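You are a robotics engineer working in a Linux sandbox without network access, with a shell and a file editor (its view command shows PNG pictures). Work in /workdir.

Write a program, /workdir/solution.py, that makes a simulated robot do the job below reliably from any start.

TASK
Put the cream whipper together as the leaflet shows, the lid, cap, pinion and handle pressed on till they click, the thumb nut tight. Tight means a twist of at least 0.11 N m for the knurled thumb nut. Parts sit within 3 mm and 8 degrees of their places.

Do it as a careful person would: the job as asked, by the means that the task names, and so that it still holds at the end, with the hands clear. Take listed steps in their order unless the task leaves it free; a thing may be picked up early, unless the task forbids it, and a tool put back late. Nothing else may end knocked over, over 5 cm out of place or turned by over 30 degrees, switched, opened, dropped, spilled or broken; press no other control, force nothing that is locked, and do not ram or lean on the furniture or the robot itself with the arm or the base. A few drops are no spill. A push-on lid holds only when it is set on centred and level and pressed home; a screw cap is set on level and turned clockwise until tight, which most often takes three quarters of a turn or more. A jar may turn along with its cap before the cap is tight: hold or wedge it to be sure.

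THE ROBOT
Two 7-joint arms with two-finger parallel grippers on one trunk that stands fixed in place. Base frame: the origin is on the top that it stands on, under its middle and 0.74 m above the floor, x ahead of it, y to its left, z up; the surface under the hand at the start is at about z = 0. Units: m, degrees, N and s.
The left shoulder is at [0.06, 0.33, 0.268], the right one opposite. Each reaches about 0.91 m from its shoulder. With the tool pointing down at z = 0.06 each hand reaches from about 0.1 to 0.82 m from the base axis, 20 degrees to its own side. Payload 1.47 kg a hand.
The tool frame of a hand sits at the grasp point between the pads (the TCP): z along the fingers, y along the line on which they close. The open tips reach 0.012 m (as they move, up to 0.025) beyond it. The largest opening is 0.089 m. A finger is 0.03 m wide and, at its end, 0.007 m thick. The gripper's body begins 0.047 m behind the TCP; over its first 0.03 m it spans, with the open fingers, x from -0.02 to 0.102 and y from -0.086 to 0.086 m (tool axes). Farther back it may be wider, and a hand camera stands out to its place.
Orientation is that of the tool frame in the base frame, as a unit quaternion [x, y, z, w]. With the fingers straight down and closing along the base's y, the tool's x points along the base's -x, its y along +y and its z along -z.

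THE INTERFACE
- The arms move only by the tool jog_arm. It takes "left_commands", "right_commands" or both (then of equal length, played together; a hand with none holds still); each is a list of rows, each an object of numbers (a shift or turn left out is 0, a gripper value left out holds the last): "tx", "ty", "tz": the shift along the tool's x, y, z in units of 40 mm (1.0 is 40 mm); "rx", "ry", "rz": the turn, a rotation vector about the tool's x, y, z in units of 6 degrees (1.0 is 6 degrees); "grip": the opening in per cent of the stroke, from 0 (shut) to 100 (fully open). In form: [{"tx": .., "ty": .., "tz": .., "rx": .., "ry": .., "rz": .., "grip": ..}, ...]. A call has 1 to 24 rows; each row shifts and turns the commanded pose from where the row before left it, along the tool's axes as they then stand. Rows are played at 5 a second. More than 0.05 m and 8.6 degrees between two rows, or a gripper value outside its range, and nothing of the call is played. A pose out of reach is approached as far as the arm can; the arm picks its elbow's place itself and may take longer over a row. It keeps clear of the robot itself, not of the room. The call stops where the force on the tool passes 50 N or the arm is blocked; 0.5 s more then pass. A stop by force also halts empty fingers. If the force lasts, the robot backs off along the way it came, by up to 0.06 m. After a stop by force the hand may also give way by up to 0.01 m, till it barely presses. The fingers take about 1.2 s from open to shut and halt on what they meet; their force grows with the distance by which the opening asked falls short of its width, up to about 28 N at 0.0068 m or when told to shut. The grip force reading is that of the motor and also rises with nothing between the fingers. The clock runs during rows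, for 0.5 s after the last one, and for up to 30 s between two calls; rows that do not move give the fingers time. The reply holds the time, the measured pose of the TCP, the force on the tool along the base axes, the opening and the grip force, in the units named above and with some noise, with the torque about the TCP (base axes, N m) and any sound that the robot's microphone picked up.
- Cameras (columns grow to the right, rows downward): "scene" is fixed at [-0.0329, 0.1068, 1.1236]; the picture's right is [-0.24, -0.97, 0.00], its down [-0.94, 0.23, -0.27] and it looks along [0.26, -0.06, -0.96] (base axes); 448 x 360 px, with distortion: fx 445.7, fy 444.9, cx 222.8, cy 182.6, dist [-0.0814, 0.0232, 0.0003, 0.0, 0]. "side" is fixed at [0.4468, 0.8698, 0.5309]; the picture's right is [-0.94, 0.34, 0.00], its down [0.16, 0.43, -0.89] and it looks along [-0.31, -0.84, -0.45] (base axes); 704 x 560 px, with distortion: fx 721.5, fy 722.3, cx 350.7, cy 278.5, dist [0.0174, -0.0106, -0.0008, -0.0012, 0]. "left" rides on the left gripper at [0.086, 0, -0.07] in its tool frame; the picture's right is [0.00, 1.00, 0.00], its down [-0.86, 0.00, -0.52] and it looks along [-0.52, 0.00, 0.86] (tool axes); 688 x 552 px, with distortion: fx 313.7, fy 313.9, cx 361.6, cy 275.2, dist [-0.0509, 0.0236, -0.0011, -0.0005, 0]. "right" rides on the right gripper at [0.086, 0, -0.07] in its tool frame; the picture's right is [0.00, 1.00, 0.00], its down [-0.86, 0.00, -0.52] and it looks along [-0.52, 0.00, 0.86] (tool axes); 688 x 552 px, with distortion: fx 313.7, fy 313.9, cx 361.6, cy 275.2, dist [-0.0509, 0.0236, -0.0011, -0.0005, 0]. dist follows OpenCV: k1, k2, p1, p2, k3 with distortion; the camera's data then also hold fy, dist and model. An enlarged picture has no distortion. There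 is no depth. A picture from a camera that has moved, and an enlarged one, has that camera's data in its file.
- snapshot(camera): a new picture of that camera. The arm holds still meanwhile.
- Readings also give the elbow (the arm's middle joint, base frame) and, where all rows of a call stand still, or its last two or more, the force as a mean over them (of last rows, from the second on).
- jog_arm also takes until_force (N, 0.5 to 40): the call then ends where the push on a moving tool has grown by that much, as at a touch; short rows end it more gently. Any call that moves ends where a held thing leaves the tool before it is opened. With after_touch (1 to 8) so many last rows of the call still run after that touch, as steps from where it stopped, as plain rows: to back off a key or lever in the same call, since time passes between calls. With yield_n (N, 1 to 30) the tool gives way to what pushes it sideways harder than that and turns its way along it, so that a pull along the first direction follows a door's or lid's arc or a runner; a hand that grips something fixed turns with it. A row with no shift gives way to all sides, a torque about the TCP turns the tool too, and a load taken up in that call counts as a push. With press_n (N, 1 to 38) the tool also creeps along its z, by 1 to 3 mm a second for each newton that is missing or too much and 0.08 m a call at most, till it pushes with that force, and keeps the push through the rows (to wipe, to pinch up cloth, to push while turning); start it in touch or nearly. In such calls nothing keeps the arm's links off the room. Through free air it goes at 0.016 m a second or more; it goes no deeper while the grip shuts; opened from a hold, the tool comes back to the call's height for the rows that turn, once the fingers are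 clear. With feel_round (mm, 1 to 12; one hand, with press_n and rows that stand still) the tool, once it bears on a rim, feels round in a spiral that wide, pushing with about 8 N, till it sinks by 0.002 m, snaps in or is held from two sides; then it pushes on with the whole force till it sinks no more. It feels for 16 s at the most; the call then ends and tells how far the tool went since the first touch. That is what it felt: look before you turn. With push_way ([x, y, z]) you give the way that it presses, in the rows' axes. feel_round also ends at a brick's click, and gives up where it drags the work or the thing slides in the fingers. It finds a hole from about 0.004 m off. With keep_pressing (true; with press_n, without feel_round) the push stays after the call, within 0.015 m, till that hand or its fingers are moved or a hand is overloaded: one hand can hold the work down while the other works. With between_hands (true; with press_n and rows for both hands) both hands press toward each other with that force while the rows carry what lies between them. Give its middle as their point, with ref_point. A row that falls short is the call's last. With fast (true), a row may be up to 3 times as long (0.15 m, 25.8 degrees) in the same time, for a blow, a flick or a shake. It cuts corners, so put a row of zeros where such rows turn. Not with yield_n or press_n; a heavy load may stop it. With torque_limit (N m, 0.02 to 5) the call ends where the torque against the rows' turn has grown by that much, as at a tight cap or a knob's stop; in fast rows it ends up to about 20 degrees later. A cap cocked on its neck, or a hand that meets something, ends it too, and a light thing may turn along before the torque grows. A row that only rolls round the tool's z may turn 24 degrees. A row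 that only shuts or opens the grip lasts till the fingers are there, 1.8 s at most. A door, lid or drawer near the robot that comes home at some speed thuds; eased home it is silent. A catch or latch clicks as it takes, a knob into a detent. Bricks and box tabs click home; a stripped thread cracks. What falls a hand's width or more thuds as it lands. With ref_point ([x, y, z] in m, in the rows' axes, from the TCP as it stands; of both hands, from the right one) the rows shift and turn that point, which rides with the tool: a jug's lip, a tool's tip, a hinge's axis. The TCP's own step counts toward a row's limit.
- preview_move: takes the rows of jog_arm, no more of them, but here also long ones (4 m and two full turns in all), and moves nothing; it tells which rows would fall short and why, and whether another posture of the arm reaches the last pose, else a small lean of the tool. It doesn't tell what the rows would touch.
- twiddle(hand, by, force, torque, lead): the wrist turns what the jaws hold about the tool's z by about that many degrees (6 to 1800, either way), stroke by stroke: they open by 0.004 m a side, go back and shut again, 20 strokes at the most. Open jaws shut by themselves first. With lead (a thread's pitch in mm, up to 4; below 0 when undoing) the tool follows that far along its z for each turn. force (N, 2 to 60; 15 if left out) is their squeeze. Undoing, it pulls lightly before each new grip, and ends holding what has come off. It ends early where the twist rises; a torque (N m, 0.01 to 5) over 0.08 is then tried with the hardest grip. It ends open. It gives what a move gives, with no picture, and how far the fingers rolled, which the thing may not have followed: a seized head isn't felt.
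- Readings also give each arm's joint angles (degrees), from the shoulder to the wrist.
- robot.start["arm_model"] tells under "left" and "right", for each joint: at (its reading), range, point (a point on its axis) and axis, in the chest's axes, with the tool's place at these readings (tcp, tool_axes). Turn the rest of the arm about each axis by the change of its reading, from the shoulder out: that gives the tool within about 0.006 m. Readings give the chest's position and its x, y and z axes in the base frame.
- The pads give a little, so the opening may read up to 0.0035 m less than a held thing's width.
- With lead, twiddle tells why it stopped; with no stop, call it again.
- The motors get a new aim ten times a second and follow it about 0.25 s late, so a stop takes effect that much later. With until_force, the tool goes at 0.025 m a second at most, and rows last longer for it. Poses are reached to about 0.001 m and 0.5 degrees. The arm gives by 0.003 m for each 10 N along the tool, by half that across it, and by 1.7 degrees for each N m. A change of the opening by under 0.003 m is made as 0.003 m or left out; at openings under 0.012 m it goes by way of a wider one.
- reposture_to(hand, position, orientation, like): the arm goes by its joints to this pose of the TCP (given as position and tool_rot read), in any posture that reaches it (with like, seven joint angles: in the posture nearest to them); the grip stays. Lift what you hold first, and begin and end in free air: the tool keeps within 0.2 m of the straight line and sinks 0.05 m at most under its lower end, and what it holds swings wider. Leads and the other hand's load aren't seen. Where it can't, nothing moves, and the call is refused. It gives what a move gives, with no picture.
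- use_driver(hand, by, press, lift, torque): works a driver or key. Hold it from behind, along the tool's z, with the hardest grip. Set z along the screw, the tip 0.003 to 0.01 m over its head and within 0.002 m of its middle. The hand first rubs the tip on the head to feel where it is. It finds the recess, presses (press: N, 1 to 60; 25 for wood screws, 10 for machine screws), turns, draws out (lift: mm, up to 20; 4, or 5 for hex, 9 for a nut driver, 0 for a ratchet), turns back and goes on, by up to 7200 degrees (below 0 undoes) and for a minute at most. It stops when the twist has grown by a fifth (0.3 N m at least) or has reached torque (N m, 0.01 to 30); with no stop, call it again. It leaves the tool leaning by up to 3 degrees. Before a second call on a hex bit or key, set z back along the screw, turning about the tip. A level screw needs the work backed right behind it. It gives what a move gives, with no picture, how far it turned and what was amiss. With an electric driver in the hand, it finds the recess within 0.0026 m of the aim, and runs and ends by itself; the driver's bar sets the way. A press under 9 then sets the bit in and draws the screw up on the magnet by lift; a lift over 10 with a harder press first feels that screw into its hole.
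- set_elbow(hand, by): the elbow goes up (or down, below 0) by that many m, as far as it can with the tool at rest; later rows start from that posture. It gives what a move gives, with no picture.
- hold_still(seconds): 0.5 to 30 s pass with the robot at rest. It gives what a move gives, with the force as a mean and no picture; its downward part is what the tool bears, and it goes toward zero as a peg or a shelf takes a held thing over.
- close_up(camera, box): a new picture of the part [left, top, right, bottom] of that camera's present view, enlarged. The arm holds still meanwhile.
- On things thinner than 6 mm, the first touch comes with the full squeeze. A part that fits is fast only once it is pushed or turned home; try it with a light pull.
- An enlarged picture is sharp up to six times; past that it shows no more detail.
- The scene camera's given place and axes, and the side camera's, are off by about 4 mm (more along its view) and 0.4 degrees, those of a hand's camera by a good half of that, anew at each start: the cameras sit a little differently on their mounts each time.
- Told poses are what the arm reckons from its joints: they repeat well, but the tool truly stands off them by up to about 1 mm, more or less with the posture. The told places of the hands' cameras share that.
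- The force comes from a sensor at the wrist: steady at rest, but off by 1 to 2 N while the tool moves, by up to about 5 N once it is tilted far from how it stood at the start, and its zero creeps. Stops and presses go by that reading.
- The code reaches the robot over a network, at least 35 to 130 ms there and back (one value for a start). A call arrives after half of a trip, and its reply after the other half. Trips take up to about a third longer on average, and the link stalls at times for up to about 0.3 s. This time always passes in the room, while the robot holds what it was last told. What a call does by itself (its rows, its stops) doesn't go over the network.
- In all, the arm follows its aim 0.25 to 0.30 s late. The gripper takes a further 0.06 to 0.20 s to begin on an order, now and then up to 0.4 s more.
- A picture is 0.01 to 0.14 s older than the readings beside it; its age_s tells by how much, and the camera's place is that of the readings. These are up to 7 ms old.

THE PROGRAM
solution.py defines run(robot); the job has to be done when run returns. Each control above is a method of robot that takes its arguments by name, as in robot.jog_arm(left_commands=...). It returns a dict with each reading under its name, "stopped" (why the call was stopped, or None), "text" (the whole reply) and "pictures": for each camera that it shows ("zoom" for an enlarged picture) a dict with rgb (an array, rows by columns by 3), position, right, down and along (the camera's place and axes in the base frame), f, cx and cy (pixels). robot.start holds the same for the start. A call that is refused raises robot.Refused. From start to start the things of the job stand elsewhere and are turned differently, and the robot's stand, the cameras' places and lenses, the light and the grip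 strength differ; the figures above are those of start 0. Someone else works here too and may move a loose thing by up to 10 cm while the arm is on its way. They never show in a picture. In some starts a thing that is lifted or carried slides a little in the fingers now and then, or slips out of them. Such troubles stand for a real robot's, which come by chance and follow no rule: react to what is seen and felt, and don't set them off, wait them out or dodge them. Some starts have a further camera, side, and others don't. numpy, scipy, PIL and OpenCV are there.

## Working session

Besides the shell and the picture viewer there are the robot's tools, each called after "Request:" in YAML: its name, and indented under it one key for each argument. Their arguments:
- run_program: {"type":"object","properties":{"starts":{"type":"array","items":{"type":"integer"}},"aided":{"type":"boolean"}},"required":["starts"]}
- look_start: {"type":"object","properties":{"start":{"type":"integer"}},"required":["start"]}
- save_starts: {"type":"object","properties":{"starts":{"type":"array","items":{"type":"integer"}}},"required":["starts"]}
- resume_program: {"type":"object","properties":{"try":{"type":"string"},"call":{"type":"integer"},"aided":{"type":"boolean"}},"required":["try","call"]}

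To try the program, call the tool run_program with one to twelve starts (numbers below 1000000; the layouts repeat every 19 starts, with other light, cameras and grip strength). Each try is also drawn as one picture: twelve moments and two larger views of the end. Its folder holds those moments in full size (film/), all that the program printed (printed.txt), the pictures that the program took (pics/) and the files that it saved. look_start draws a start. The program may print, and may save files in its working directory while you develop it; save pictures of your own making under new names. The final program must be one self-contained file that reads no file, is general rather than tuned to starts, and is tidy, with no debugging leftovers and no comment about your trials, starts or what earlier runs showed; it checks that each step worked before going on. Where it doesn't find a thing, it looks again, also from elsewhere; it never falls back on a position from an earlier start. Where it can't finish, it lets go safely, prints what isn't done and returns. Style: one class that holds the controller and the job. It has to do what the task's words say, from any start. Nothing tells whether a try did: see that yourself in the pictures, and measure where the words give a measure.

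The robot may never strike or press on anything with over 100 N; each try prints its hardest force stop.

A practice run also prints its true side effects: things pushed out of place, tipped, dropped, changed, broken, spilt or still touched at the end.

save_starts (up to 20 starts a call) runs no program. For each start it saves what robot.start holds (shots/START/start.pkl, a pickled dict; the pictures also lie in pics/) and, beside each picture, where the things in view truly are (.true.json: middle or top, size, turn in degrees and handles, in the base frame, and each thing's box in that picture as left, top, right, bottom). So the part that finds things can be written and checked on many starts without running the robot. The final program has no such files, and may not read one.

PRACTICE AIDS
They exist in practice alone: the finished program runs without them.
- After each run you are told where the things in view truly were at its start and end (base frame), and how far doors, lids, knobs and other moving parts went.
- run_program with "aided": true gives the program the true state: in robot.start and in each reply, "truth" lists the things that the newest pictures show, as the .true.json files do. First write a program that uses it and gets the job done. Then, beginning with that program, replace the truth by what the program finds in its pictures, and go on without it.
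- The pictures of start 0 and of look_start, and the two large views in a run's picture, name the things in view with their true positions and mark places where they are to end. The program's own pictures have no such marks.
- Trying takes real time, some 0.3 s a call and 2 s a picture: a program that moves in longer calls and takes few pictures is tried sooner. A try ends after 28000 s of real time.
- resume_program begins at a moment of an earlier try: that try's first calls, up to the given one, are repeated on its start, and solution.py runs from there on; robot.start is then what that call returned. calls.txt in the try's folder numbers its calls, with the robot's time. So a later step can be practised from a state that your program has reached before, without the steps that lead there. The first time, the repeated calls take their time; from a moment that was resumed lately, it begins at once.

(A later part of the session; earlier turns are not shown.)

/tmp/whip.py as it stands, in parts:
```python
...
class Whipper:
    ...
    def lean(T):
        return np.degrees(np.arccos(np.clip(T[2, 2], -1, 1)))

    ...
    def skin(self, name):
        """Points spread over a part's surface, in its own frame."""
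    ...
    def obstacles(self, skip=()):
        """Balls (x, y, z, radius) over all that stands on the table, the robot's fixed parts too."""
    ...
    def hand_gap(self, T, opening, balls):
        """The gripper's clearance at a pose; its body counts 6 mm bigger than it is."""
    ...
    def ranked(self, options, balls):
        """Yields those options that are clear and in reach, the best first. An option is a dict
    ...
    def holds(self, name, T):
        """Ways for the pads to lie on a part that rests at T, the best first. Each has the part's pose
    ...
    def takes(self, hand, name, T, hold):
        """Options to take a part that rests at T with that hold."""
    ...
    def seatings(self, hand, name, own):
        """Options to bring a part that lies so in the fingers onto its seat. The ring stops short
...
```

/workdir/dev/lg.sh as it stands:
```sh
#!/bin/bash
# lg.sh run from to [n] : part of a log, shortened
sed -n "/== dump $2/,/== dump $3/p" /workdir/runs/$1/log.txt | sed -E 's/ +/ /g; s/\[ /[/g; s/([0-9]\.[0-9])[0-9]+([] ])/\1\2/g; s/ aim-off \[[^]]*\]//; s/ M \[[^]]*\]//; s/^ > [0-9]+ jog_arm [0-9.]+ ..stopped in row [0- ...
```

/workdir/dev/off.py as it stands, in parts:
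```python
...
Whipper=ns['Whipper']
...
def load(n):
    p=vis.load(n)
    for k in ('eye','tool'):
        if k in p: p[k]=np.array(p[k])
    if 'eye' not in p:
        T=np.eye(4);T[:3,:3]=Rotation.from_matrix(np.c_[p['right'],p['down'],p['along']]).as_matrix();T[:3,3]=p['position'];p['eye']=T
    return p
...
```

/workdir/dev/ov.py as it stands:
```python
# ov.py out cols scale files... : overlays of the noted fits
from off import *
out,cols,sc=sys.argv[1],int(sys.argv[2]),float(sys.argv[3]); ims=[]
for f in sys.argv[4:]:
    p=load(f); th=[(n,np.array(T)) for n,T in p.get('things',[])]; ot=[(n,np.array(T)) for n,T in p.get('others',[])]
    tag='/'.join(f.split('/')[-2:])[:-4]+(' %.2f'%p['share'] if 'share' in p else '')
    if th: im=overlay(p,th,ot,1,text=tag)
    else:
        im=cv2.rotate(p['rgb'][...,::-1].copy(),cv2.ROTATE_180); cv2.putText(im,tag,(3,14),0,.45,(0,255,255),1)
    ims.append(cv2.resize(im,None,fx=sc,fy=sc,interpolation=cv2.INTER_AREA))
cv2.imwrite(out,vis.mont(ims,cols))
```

View /workdir/v/a.png

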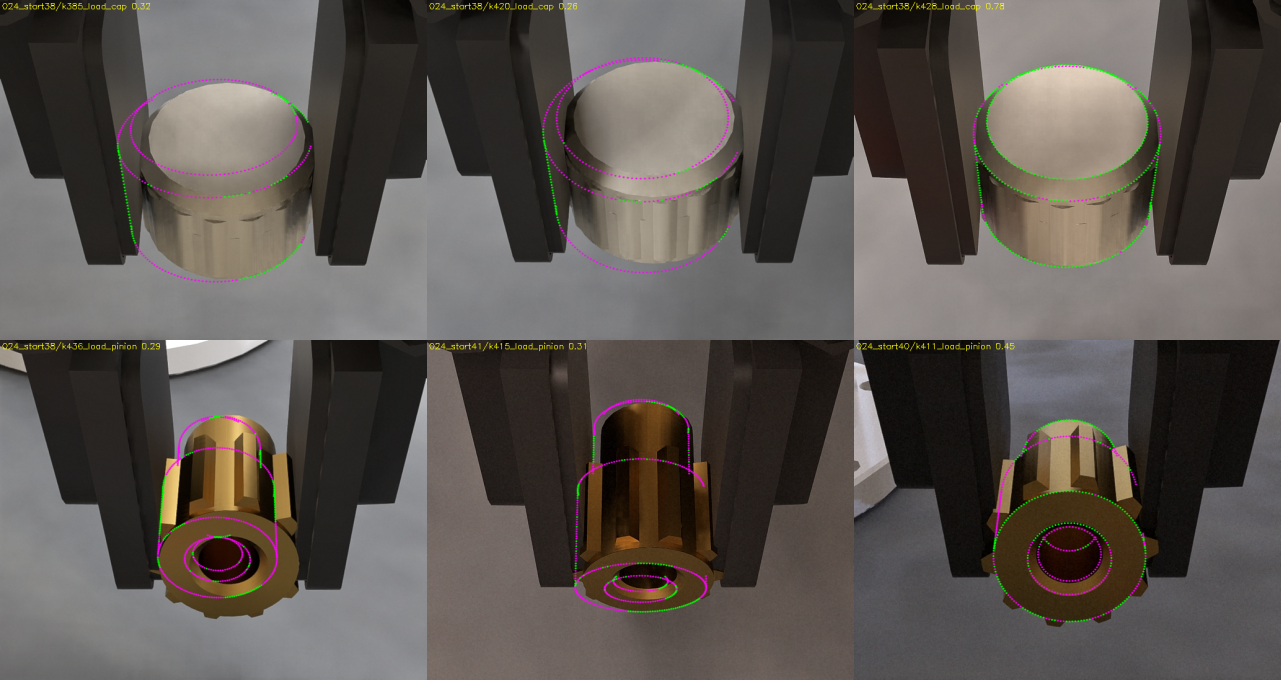

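```bash
cd /workdir && grep -E "calibrat|Setback: the views" runs/024_start38/log.txt | sed -E 's/ +/ /g' | cut -c1-130; echo; grep -E "load_" runs/024_start38/log.txt | sed -E 's/ +/ /g; s/ at .* own/ own/' | head -8 | cut -c1-150; for s in 39 40 41 42 43; do echo $s $(grep -E "load_dasher|load_lid|load_cap" runs/024_start$s/log.txt | sed -E 's/ +/ /g; s/\[ /[/g; s/.*load_(...).* own \[[^ ]+ ([^ ]+) .*/\1 \2/' | tr '\n' ' ') $(grep gripped runs/024_start$s/log.txt | sed -E 's/.*gripped (...).* ([lr]) t .*/\1:\2/' | head -6| tr '\n' ' '); done; grep -c "^spot" runs/024_start3[89]/log.txt; grep -E "^spot|^  ->" runs/024_start39/log.txt | paste - - | awk '{print $2, $(NF-3), $(NF-1), $NF}' | tr '\n' ';' | cut -c1-1500
```

```text
k333_calibrate_lid share 0.50 at [ 307.38 -135.92 -0.41] lean 0.1 yaw 0.2 ERR [ 2.36 1.04 -1.01] tilt 0
k334_calibrate_lid share 0.55 at [ 305.4 -136.76 -0.4 ] lean 0.1 yaw -0.2 ERR [ 0.36 0.21 -1. ] tilt 0
k335_calibrate_lid share 0.55 at [ 306.82 -137.77 -0.68] lean 0.1 yaw -0.9 ERR [ 1.8 -0.79 -1.28] tilt 0
k336_calibrate_lid share 0.52 at [ 307.21 -137.46 -0.65] lean 0.0 yaw 1.2 ERR [ 2.21 -0.46 -1.25] tilt 0
k337_calibrate_lid share 0.52 at [ 305.29 -136.43 -0.28] lean 0.1 yaw 1.9 ERR [ 0.27 0.54 -0.88] tilt 0
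k338_calibrate_lid share 0.51 at [ 307.23 -135.44 -0.54] lean 0.1 yaw 0.4 ERR [ 2.2 1.54 -1.14] tilt 0
calibration right [ 1.35 0.58 -0.14] [-0.05 -0.07 -0.05] [ 0.11 -0.16 0.09 -0.05 -0.32 0.09 -0.13 -0.08 -0.19 0.06 0.23 -0.16 -0.0
k339_calibrate_lid share 0.49 at [ 308.27 -140.62 2.9 ] lean 0.1 yaw -0.9 ERR [ 3.24 -3.65 2.3 ] tilt 0
k340_calibrate_lid share 0.52 at [ 304.12 -136.13 3.08] lean 0.1 yaw -1.1 ERR [-0.91 0.85 2.48] tilt 0
k341_calibrate_lid share 0.54 at [ 302.61 -140.09 2.54] lean 0.0 yaw 3.4 ERR [-2.4 -3.11 1.94] tilt 0
k342_calibrate_lid share 0.54 at [ 303.03 -139.96 2.51] lean 0.0 yaw 1.2 ERR [-1.96 -2.94 1.91] tilt 0
k343_calibrate_lid share 0.53 at [ 304.07 -136.06 2.86] lean 0.1 yaw 1.2 ERR [-0.96 0.91 2.26] tilt 0
k344_calibrate_lid share 0.49 at [ 308.17 -139.93 2.97] lean 0.1 yaw -0.9 ERR [ 3.14 -2.93 2.37] tilt 0
k345_calibrate_ring share 0.95 at [199.81 329.08 2.79] lean 0.1 yaw -0.0 ERR [ 2.81 -3.91 2.04] tilt 0
k346_calibrate_ring share 0.96 at [197.65 333.56 3.17] lean 0.0 yaw -0.0 ERR [0.65 0.56 2.42] tilt 0
k347_calibrate_ring share 0.95 at [194.5 329.34 2.88] lean 0.0 yaw 0.0 ERR [-2.5 -3.66 2.13] tilt 0
Setback: the views of the left camera do not agree.
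k348_calibrate_lid share 0.50 at [ 308.15 -140.43 2.87] lean 0.1 yaw -0.8 ERR [ 3.13 -3.46 2.27] tilt 0
k349_calibrate_lid share 0.52 at [ 304.05 -136. 2.89] lean 0.1 yaw 0.2 ERR [-0.98 0.98 2.29] tilt 0
k350_calibrate_lid share 0.54 at [ 302.86 -140.28 2.63] lean 0.0 yaw 1.7 ERR [-2.14 -3.29 2.03] tilt 0
k351_calibrate_lid share 0.54 at [ 303.03 -139.88 2.64] lean 0.0 yaw 1.1 ERR [-1.96 -2.87 2.04] tilt 0
k352_calibrate_lid share 0.53 at [ 304.19 -135.84 2.81] lean 0.1 yaw 0.8 ERR [-0.83 1.15 2.21] tilt 0
k353_calibrate_lid share 0.49 at [ 308.14 -140.45 3.17] lean 0.1 yaw -2.9 ERR [ 3.1 -3.44 2.57] tilt 0
calibration left [-1.73 0.29 3.58] [-0.1 0.01 0.04] [-0.07 -0.12 0.11 -0.03 -0.05 0.13 0.03 -0.1 -0.13 0.15 0.09 -0.13 -0.09 0.17 

k355_load_dasher share 0.53 own [-14.41 -1.38 100.92] change [ 0.45 -1.53 2.84] rot [ 0.55 -0.39 0.02] ERR [-0.09 -0.95 -0.31] tilt 1
k356_load_dasher share 0.75 own [-14.3 -1.23 100.9 ] change [ 0.11 0.15 -0.02] rot [-0.88 0.4 -0.42] ERR [-0.21 -2.02 0.16] tilt 1
k358_load_dasher share 0.82 own [-14.41 -1.26 101.07] change [-0.11 -0.04 0.17] rot [-0.03 0.03 -0.04] ERR [-0.12 -2.46 -0.97] tilt 0
k363_load_ring share 0.92 own [-12.69 -54.42 30.69] change [-3.06 -2.41 2.9 ] rot [-3.16 -2.29 -0. ] ERR [ 0.38 -2.21 -0. ] tilt 4
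k364_load_ring share 0.94 own [-13.85 -54.67 31.52] change [-1.16 -0.25 0.83] rot [-0.86 -0.9 -0. ] ERR [-0.5 -1.89 0.24] tilt 1
k367_load_ring share 0.87 own [-0.93 52. 27.34] change [ 0.16 0. -0.11] rot [0.08 0.06 0. ] ERR [0.93 1.02 0.54] tilt 0
k368_load_ring share 0.84 own [-0.85 51.99 27.32] change [ 0.08 -0.01 -0.02] rot [0.02 0.05 0. ] ERR [0.81 0.31 0.71] tilt 0
k370_load_ring share 0.86 own [-0.85 52. 27.32] change [-0. 0.01 0. ] rot [ 0. -0.01 0. ] ERR [ 1.53 0.01 -0.18] tilt 0
39 das 0.48 das 0.48 das 0.51 lid 38.18 lid 38.21 lid 38.22 cap 0.71 cap 0.72 cap 0.73 das:l rin:l lid:r cap:l pin:l spa:r
40 das -0.55 das -0.5 das -0.52 lid 38.95 lid 38.82 lid 38.78 cap -0.08 cap -0.1 cap -0.08 das:l rin:l rin:r rin:r lid:l cap:l
41 das -0.06 das -0.09 das -0.08 lid 37.85 lid 37.79 lid 37.79 cap -0.01 cap -0.01 cap -0. das:r rin:l rin:l lid:l cap:r pin:l
42 das 1.25 das 1.2 das 1.24 das:l rin:l
43 das -0.56 das -0.23 das 1.19 das -0.85 das -0.67 das -0.68 das:r das:r
runs/024_start38/log.txt:59
runs/024_start39/log.txt:53
ring 1.0 ring 0.97;lid 0.96 lid 0.89;wheel 0.95 wheel 0.75;dasher 0.68 dasher 0.9;jar 0.64 None 0;dasher 0.61 None 0;dasher 0.6 None 0;dasher 0.55 None 0;jar 0.5 jar 0.59;bowl 0.36 None 0;wheel 0.34 None 0;wheel 0.23 None 0;jar 0 None 0;jar 0 None 0;jar 0 None 0;nut 0.99 pinion 0.67;nut 0.95 nut 0.89;spacer 0.75 None 0;spacer 0.63 None 0;nut 0.59 None 0;dasher 0.89 None 0;lid 0.64 None 0;dasher 0.61 None 0;ring 0.41 None 0;dasher 0.35 None 0;dasher 0.27 None 0;ring 0.21 None 0;ring 0.2 None 0;cap 1.0 cap 0.77;spacer 0.97 spacer 0.87;handle 0.73 handle 0.9;spacer 0.56 None 0;spacer 0.56 None 0;nut 0.54 None 0;bowl 1.0 bowl 0.6;dasher 0.49 None 0;dasher 0.42 None 0;bowl 0.31 None 0;bowl 0.25 None 0;dasher 0.21 None 0;dasher 0.21 None 0;spacer 0.97 None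 0;spacer 0.65 None 0;cap 0.64 None 0;spacer 0.55 None 0;spacer 0.54 None 0;bowl 0.35 None 0;wheel 0.33 None 0;dasher 0.2 None 0;spacer 0.85 None 0;spacer 0.73 None 0;spacer 0.7 None 0;spacer 0.59 None 0;
```

```bash
cd /workdir && grep REFUSED runs/024_start39/log.txt | sed -E 's/.*\]\)\} //' | cut -c1-250 | sort | uniq -c; grep REFUSED runs/024_start40/log.txt | sed -E 's/.*\]\)\} //' | cut -c1-250 | sort | uniq -c;  dev/lg.sh 024_start39 handle end 9 260; python3 -c "
import pickle,numpy as np
s=pickle.load(open('shots/1/start.pkl','rb'));print(np.array(s['arm_model']['left']['range']).tolist())"
```

```text
     63 it found no way there; nothing moved
      7 it found no way there; nothing moved
== dump handle call 418 t 779.5 cpu 192
k375_measure_handle share 0.9 at [95.6 123.5 6.7] lean 86.0 yaw -121.9 ERR [-0.7 0.9 -0.5 ] tilt 86
 gripped handle off [0.3 -0.1 -0.7] tilt 20 l t 794.7 F [0.7, -0.3, 0.4] w 0.02
k376_load_handle share 0.8 at [101.0 132.4 44.9 ] lean 85.9 yaw -122.7 own [44.3 1.1 9.5] change [1.1 1.1 1.1] rot [1.8 0.0 0. ] ERR [-1.6 -0.0 -0.2] tilt 86
REFUSED reposture_to {'hand': 'left', 'position': array([0.35, 0.18, 0.2]), 'like': array([-11.77, 20.65, -0.51, 125.1 , 57.93, 128.32, 30.1])} it found no way there; nothing moved
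REFUSED reposture_to {'hand': 'left', 'position': array([0.33, 0.19, 0.2]), 'like': array([-25.98, -5.16, -0.75, 160.23, 78. , 113.09, 25.9])} it found no way there; nothing moved
Setback: the left hand does not get the handle to its place.
REFUSED reposture_to {'hand': 'left', 'position': array([0.31, -0.11, 0.2]), 'like': array([58.12, 23.9 , -0.13, 81.9 , 4.61, 93.72, 13.0])} it found no way there; nothing moved
REFUSED reposture_to {'hand': 'left', 'position': array([0.22, -0.09, 0.2]), 'like': array([71.79, 11.03, 0.39, 99.91, -5.96, 88.25, -16.1])} it found no way there; nothing moved
[[-175.0, 175.0], [-116.0, 118.0], [-175.0, 175.0], [-3.0, 181.0], [-175.0, 175.0], [-95.0, 178.0], [-175.0, 175.0]]
```

```bash
cd /workdir && sed -i 's/s\/(\[0-9\]\\.\[0-9\])\[0-9\]+(\[\] \])\/\\1\\2\/g; //' dev/lg.sh && python3 -c "
import pickle,numpy as np
np.set_printoptions(precision=3,suppress=True)
for s in range(38,44):
    d=pickle.load(open(f'runs/024_start{s}/state_dasher.pkl','rb'));print(s,'bowl',d['parts'].get('bowl',np.zeros((4,4)))[:3,3],{k:round(v,2) for k,v in d['scores'].items()})
"; echo; dev/lg.sh 024_start40 ring lid 60 170 | grep -v "identify\|spot\|->"; echo; dev/lg.sh 024_start42 ring end 12 170;  echo; dev/lg.sh 024_start41 dasher lid 60 150 | grep -E "seated|gripped|Setback|touch|pushed"
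```

```text
38 bowl [ 0.582 -0.465  0.   ] {'ring': 0.96, 'wheel': 0.74, 'dasher': 0.93, 'lid': 0.98, 'jar': 0.59, 'cap': 0.72, 'spacer': 0.84, 'nut': 0.9, 'handle': 0.95, 'bowl': 0.53, 'pinion': 0.73}
39 bowl [ 0.63  -0.412 -0.005] {'ring': 0.97, 'lid': 0.89, 'wheel': 0.75, 'dasher': 0.9, 'jar': 0.59, 'pinion': 0.67, 'nut': 0.89, 'cap': 0.77, 'spacer': 0.87, 'handle': 0.9, 'bowl': 0.6}
40 bowl [ 0.533 -0.357  0.   ] {'ring': 0.89, 'lid': 0.87, 'dasher': 0.88, 'cap': 0.84, 'pinion': 0.72, 'spacer': 0.84, 'handle': 0.95, 'bowl': 0.62, 'wheel': 0.69, 'jar': 0.53, 'nut': 0.79}
41 bowl [ 0.683 -0.459 -0.001] {'ring': 0.92, 'dasher': 0.88, 'jar': 0.52, 'nut': 0.84, 'spacer': 0.9, 'pinion': 0.72, 'handle': 0.91, 'wheel': 0.66, 'lid': 0.9, 'cap': np.float32(0.62), 'bowl': 0.67}
42 bowl [ 0.68  -0.407 -0.002] {'ring': 0.9, 'jar': 0.59, 'lid': 0.99, 'spacer': 0.9, 'nut': 0.91, 'handle': 0.88, 'wheel': 0.67, 'dasher': 0.86, 'cap': 0.79, 'pinion': 0.6, 'bowl': np.float32(0.5)}
43 bowl [ 0.681 -0.46  -0.003] {'ring': 0.95, 'dasher': 0.88, 'jar': 0.54, 'nut': 0.89, 'handle': 0.93, 'wheel': 0.65, 'lid': 0.87, 'spacer': 0.81, 'pinion': 0.69, 'cap': 0.77, 'bowl': 0.69}

== dump ring call 158 t 277.2 cpu 165
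k350_measure_ring share 0.89 at [268.4 520.24 0.36] lean 0.0 yaw -0.0 ERR [-1.6 1.23 -0.39] tilt 0
 gripped ring off [-0.21 0.3 -0.17] tilt 0 l t 293.7 F [-0.5, 0.0, 0.0] w 0.0104
k351_load_ring share 0.85 at [267.3 520.72 41.45] lean 0.1 yaw 0.0 own [1.04 51.64 27.68] change [1.24 -0.36 -0.37] rot [-0.11 0.21 0. ] ERR [-1.7 0.73 -0.3 ] tilt 0
Setback: the ring has slipped out of the fingers.
k353_measure_ring share 0.90 at [184.79 169.33 0.58] lean 0.1 yaw -0.0 ERR [-0.21 0.33 -0.17] tilt 0
 gripped ring off [-0.23 0.06 0.03] tilt 0 r t 333.6 F [-0.1, 0.2, -0.5] w 0.01
Setback: the ring has slipped out of the fingers.
k355_measure_ring share 0.90 at [186.64 169.64 0.59] lean 0.1 yaw -0.0 ERR [-0.36 -0.36 -0.16] tilt 0
 gripped ring off [0.07 -0.21 0.13] tilt 0 r t 372.3 F [0.0, -0.2, -0.2] w 0.01
k356_load_ring share 0.88 at [187.11 168.98 40.96] lean 0.2 yaw -0.0 own [-0.15 50.56 27.42] change [-0.22 -1.44 -0.91] rot [-0.1 -0.36 0. ] ERR [0.12 -0.03 0.21] tilt 0
k357_load_ring share 0.88 at [30.4 160.13 157.96] lean 0.1 yaw -80.0 own [-0.11 50.57 27.46] change [0.04 0.01 0.03] rot [0.07 0.01 0. ] ERR [0.4 -0.87 0.21] tilt 0
k358_whipper_jar share 0.53 at [32.4 160.12 0.49] lean 0.1 yaw -0.0 ERR [0.42 -0.01 -0.61] tilt 0
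k359_load_ring share 0.90 at [32.43 159.31 122.32] lean 0.1 yaw -80.0 own [-0.1 50.55 27.42] change [0.01 -0.01 -0.03] rot [0.05 -0. 0. ] ERR [0.43 -0.68 0.57] tilt 0
k360_pin_jar share 0.47 at [32.53 160.04 0.67] lean 0.1 yaw -0.0 ERR [0.55 -0.1 -0.43] tilt 0
 pin moved [0.13 -0.09 0.18]
 lined up ring miss [0.24 0.22 17.22] tilt 0 r t 387.5 F [-0.5, 0.0, -0.5] w 0.01
 touch ring miss [0.36 -0.14 12.92] tilt 1 r t 389.0 F [-0.2, -0.8, 0.4] w 0.01
k361_whipper_jar share 0.67 at [32.65 160.26 0.37] lean 0.2 yaw 0.0 ERR [0.62 0.08 -0.73] tilt 0
k362_seated_ring share 0.88 at [33.06 158.57 94.55] lean 0.3 yaw -80.0 ERR [0.05 -0.44 -0.2 ] tilt 0
 seated off [0.46 -1.37 -0.03] yaw -80.00046124203084
== dump lid call 231 t 392.6 cpu 179

== dump ring call 151 t 278.1 cpu 160
k360_measure_ring share 0.91 at [376.67 483.39 0.34] lean 0.0 yaw 0.0 ERR [-0.33 1.38 -0.41] tilt 0
 gripped ring off [0.45 0.15 -0.54] tilt 0 l t 292.1 F [-0.2, 0.5, -0.2] w 0.0105
k361_load_ring share 0.83 at [376.54 484.66 41. ] lean 0.1 yaw 0.1 own [-0.26 -50.4 27.53] change [-0.71 1.6 -0.15] rot [0.19 0.12 -0. ] ERR [-0.46 1.65 0.25] tilt 0
k362_load_ring share 0.78 at [385.59 116.05 158.08] lean 0.1 yaw -59.9 own [-0.12 -50.28 27.43] change [0.14 0.12 -0.1 ] rot [-0.01 0.06 -0. ] ERR [-0.41 2.05 0.33] tilt 
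k363_whipper_jar share 0.48 at [385.37 113.59 0.34] lean 0.1 yaw 0.0 ERR [-0.64 1.53 -0.76] tilt 0
k364_load_ring share 0.79 at [385.23 116.53 123.12] lean 0.2 yaw -59.9 own [-0.13 -50.29 27.46] change [-0.01 -0.01 0.03] rot [-0.01 0. -0. ] ERR [-0.78 1.53 -0.63] tilt 
k365_pin_jar share 0.37 at [385.28 113.29 0.39] lean 0.1 yaw 0.0 ERR [-0.73 1.23 -0.71] tilt 0
 pin moved [-0.09 -0.3 0.05]
 lined up ring miss [-0.07 -0.07 17.4 ] tilt 0 l t 302.9 F [-0.4, 0.3, -0.3] w 0.0105
 touch ring miss [-0.37 -0.77 13.9 ] tilt 0 l t 304.4 F [0.1, -0.5, -0.3] w 0.0105
k366_whipper_jar share 0.54 at [385.33 113.78 0.43] lean 0.1 yaw 0.0 ERR [-0.68 1.69 -0.67] tilt 0

 gripped dasher off [-0.05 0.22 -0.25] tilt 0 r t 268.8 F [0.2, 0.6, -0.1] w 0.0182
 touch dasher miss [-0.27 -0.12 -2.7 ] tilt 0 r t 283.3 F [-0.1, 0.6, -0.4] w 0.0182
k368_seated_dasher share 0.82 at [206.29 65.94 8.77] lean 0.1 yaw 19.2 ERR [1.19 -0.14 -0.73] tilt 0
 seated off [0.31 -0.33 -3.6 ] yaw 19.175328650086353
Setback: the dasher does not sit right.
k370_seated_dasher share 0.85 at [206.01 66.14 8.63] lean 0.1 yaw 19.2 ERR [0.94 0.06 -0.87] tilt 0
 seated off [0.45 -0.27 -2.96] yaw 19.17991260156178
Setback: the dasher does not sit right.
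k372_seated_dasher share 0.85 at [205.97 66.06 8.61] lean 0.1 yaw 19.2 ERR [0.89 -0.02 -0.89] tilt 0
 seated off [0.46 -0.34 -1.67] yaw 19.174534556353418
 gripped ring off [-0.24 0.73 -0.12] tilt 0 l t 308.6 F [-0.6, 0.0, 0.0] w 0.0
Setback: the fingers missed the ring.
 gripped ring off [-0.21 -0.07 -0.28] tilt 0 l t 338.4 F [-0.4, -0.2, -0.1] w 0.0099
 touch ring miss [0.15 0.2 11.97] tilt 0 l t 355.2 F [-0.8, 0.4, 0.2] w 0.0099
k395_seated_ring share 0.85 at [205.26 64.4 93.95] lean 0.0 yaw 40.0 ERR [0.26 -1.61 -0.8 ] tilt 0
 seated off [0.09 -0.97 -0.05] yaw 39.99999949820948
```

```bash
cd /workdir && export OMP_NUM_THREADS=1 OPENBLAS_NUM_THREADS=1 && grep -A1 seated_ring runs/024_start42/log.txt | head -2 | cut -c1-200; dev/lg.sh 024_start39 pinion spacer 60 170 | grep -E "load|pin_|whipper|touch|push|felt|Setback|lined" | sed -E 's/ at \[[^]]*\]//' | head -22; python3 dev/ov.py v/a.png 3 .62 $(ls runs/024_start42/k*_seated_ring.png | head -1) $(ls runs/024_start39/k*_load_pinion.png | sed -n 3p) $(ls runs/024_start39/k*_pin_lid.png | sed -n 2p)
```

```text
k367_seated_ring share 0.42 at [383.36 116.29  94.51] lean 1.9 yaw -60.0 ERR [-1.57  3.38 -8.24] tilt 8
  seated off [-1.95  2.66 -0.12] yaw -60.01040208719391
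k339_load_pinion share 0.74 lean 89.8 yaw -156.1 own [20.38 0.72 24.76] change [2.16 0.72 0.53] rot [0.51 -0. 0. ] ERR [-1.39 0.42 -1.03] tilt 90
k340_load_pinion share 0.72 lean 0.1 yaw -120.3 own [20.39 0.67 24.76] change [0.01 -0.05 0. ] rot [0.44 0.02 0. ] ERR [-0.74 -0.04 -1.21] tilt 0
k341_whipper_lid share 0.83 lean 0.2 yaw 60.0 ERR [-1.15 0.66 -0.37] tilt 0
k342_load_pinion share 0.61 lean 1.6 yaw -120.0 own [16.03 0.24 30.82] change [-4.35 -0.42 6.05] rot [0.13 1.74 -0. ] ERR [-5.06 -5.88 2.35] tilt
k343_pin_lid share 0.84 lean 0.2 yaw 60.0 ERR [-1.02 0.24 -0.15] tilt 0
 lined up pinion miss [0.71 0.01 18.27] tilt 82 l t 440.2 F [-0.4, 0.0, -0.3] w 0.0196
 touch pinion miss [1.11 -0.09 17.07] tilt 82 l t 441.4 F [-0.5, 0.1, 0.8] w 0.0196
 pushed pinion miss [0.65 0.18 16.93] tilt 82 l t 444.1 F [0.1, 0.0, 6.7] w 0.0196
 > 290 jog_arm 455.7 ['the left tool went since the first touch: [-0.0008, -0.0054, -0.0062]', 'stopped in row 7 (left hand): it sank and bears again, or is held from two
 felt pinion miss [-1.27 -4.62 11.33] tilt 83 l t 455.7 F [-0.6, -0.3, -0.1] w 0.0196
 pushed pinion miss [-1.33 -5.53 10.34] tilt 83 l t 458.3 F [-0.8, 0.3, 7.0] w 0.0196
 pushed pinion miss [-1.33 -5.63 10.34] tilt 83 l t 460.9 F [-0.8, 0.2, 7.0] w 0.0196
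Setback: the pinion does not go on.
k344_load_pinion share 0.80 lean 20.1 yaw -119.7 own [17.91 0.7 26. ] change [1.88 0.46 -4.81] rot [-0.15 -19.9 0.02] ERR [-0.61 0.05 -0.92] til
k345_whipper_lid share 0.83 lean 0.2 yaw 59.9 ERR [-1. 0.27 -0.24] tilt 0
k346_load_pinion share 0.78 lean 0.1 yaw -120.2 own [17.89 0.71 26.04] change [-0.02 0.01 0.03] rot [-0. 0.03 0. ] ERR [-1.35 -0.12 -1.02] tilt 0
k347_whipper_lid share 0.82 lean 0.2 yaw 59.9 ERR [-0.94 0.42 -0.39] tilt 0
k348_load_pinion share 0.75 lean 0.1 yaw -120.3 own [17.91 0.71 26. ] change [0.02 0. -0.03] rot [0.03 0.14 -0. ] ERR [-0.99 -0.28 -0.47] tilt 0
k349_pin_lid share 0.71 lean 0.2 yaw 59.9 ERR [-0.79 0.38 -0.34] tilt 0
 lined up pinion miss [0.3 0.72 18.07] tilt 62 l t 475.2 F [-0.4, 0.2, -0.2] w 0.0196
 touch pinion miss [0.96 -0.08 0.01] tilt 62 l t 478.0 F [0.0, 0.0, 1.2] w 0.0196
k350_whipper_lid share 0.73 lean 0.2 yaw 60.1 ERR [-1.07 0.44 -0.6 ] tilt 0
```

View /workdir/v/a.png

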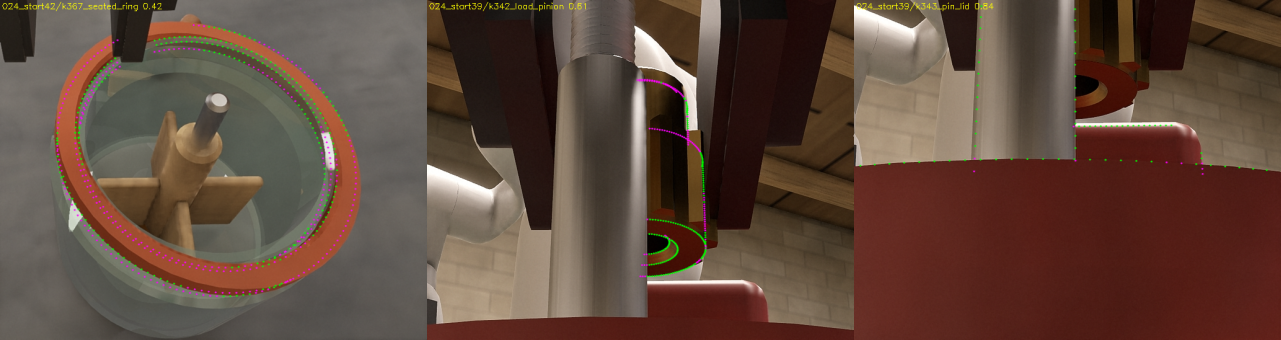

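```bash
cd /workdir && export OMP_NUM_THREADS=1 OPENBLAS_NUM_THREADS=1 && cat >> dev/off.py <<'EOF'
def state(path):
    w=Whipper.__new__(Whipper); w.__dict__.update(pickle.load(open('/workdir/runs/'+path+'.pkl','rb')))
    w.skins={n:w.skin(n) for n in w.TURNED}
    w.cells=np.stack(np.meshgrid(np.arange(-.1,.75,w.CELL),np.arange(-.64,.68,w.CELL),[0]),-1)[:,:,0]
    return w
EOF
dev/lg.sh 024_start43 dasher ring 30 200 | grep -v "identify"; cd dev; python3 - <<'EOF'
from off import *
w=state('024_start43/state_ring')
for n in ('jar','dasher','ring'): print(n,w.parts[n][:3,3]*1e3,w.lean(w.parts[n]))
T=w.parts['ring']; balls=w.obstacles(['ring'])
for h in w.holds('ring',T)[:2]:
  print(h['cost'],w.lean(h['own']))
  for hand in w.HANDS:
    s=w.seatings(hand,'ring',h['own']); print(hand,len(s),[round(w.hand_gap(o['tool'],o['opening'],balls)*1e3,1) for o in s], next(w.ranked(w.takes(hand,'ring',T,h),balls),{}).get('cost'))
EOF
```

```text
== dump dasher call 127 t 249.8 cpu 156
k344_measure_dasher share 0.91 at [388.42 242.61 -1. ] lean 0.2 yaw 52.9 ERR [0.56 -0.19 -1.5 ] tilt 0
 gripped dasher off [-0.45 0.04 0.75] tilt 0 r t 271.2 F [-0.6, -0.6, 2.6] w 0.0179
k345_load_dasher share 0.84 at [389.01 242.04 49.58] lean 0.2 yaw 53.1 own [-0.56 -0.56 100.25] change [0.3 -0.57 0.15] rot [0.12 0.74 -0.34] ERR [0.87 -0.16 -0.92] tilt 0
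k346_load_dasher share 0.50 at [403.55 99.79 88.15] lean 0.5 yaw 21.7 own [-2.78 -0.23 85.97] change [-2.22 0.33 -14.28] rot [-0.28 -0.33 -1.84] ERR [-2.15 -0.71 -2.35] tilt 0
k347_whipper_jar share 0.57 at [408.4 105.54 -0.01] lean 0.0 yaw 0.0 ERR [0.44 -0.45 -1.11] tilt 0
Setback: the right hand does not get the dasher to its place.
k348_load_dasher share 0.51 at [259.51 237.62 35.4 ] lean 0.7 yaw -55.8 own [-1.68 1.19 90.24] change [1.1 1.41 4.27] rot [-0.72 0.01 -2.01] ERR [-0.82 1.06 -2.11] tilt 1
 laid dasher short 0.0000 lean 0 tilt 1 r t 305.6 F [0.2, -0.7, 2.3] w 0.0175
k349_measure_dasher share 0.89 at [262.62 237.65 -0.04] lean 0.0 yaw -51.1 ERR [0.59 -0.34 -0.54] tilt 0
k350_measure_dasher share 0.90 at [262.62 237.42 -0.31] lean 0.0 yaw -51.3 ERR [0.59 -0.56 -0.81] tilt 0
 gripped dasher off [0.17 0.02 -0.35] tilt 0 r t 321.1 F [0.5, 0.2, 0.9] w 0.0179
k351_load_dasher share 0.86 at [262.49 237.18 50.96] lean 0.2 yaw -51.1 own [-1.15 -0.85 99.24] change [-1.34 -0.83 0.23] rot [0.28 0.23 -0.33] ERR [0.34 0.26 -0.54] tilt 0
k352_load_dasher share 0.85 at [408.38 105.22 74.69] lean 0.3 yaw -37.4 own [-1.49 -0.67 99.09] change [-0.34 0.18 -0.15] rot [-0.12 -0.3 -2.66] ERR [0.69 -0.66 -0.81] tilt 0
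k353_whipper_jar share 0.59 at [408.48 105.93 0.09] lean 0.1 yaw 0.0 ERR [0.55 -0.07 -1.01] tilt 0
k354_load_dasher share 0.81 at [408.25 105.15 38.36] lean 0.1 yaw -40.0 own [-1.54 -0.68 99.09] change [-0.05 -0.01 0. ] rot [0. -0.03 -0.08] ERR [0.29 0.05 -0.14] tilt 0
k355_pin_jar share 0.53 at [408.34 105.82 0.41] lean 0.1 yaw 0.0 ERR [0.41 -0.18 -0.69] tilt 0
 pin moved [-0.14 -0.11 0.33]
 lined up dasher miss [-0.43 0.56 18.8 ] tilt 0 r t 333.8 F [0.0, 0.0, 0.1] w 0.0179
 touch dasher miss [-0.23 0.66 -0.8 ] tilt 0 r t 336.3 F [-0.1, 0.1, 2.2] w 0.0179
k356_whipper_jar share 0.55 at [408.55 105.85 0.28] lean 0.1 yaw 0.0 ERR [0.63 -0.15 -0.82] tilt 0
k357_seated_dasher share 0.80 at [408.53 105.42 8.47] lean 0.1 yaw -39.8 ERR [0.46 -0.55 -1.03] tilt 0
 seated off [-0.04 -0.43 -0.82] yaw -39.8364364880867
== dump ring call 195 t 340.2 cpu 168
jar [408.55 105.85   0.28] 0.08023035658105859
dasher [408.57 105.85   9.28] 0.0
ring [370.98 420.09  -2.99] 0.020966977058939084
```

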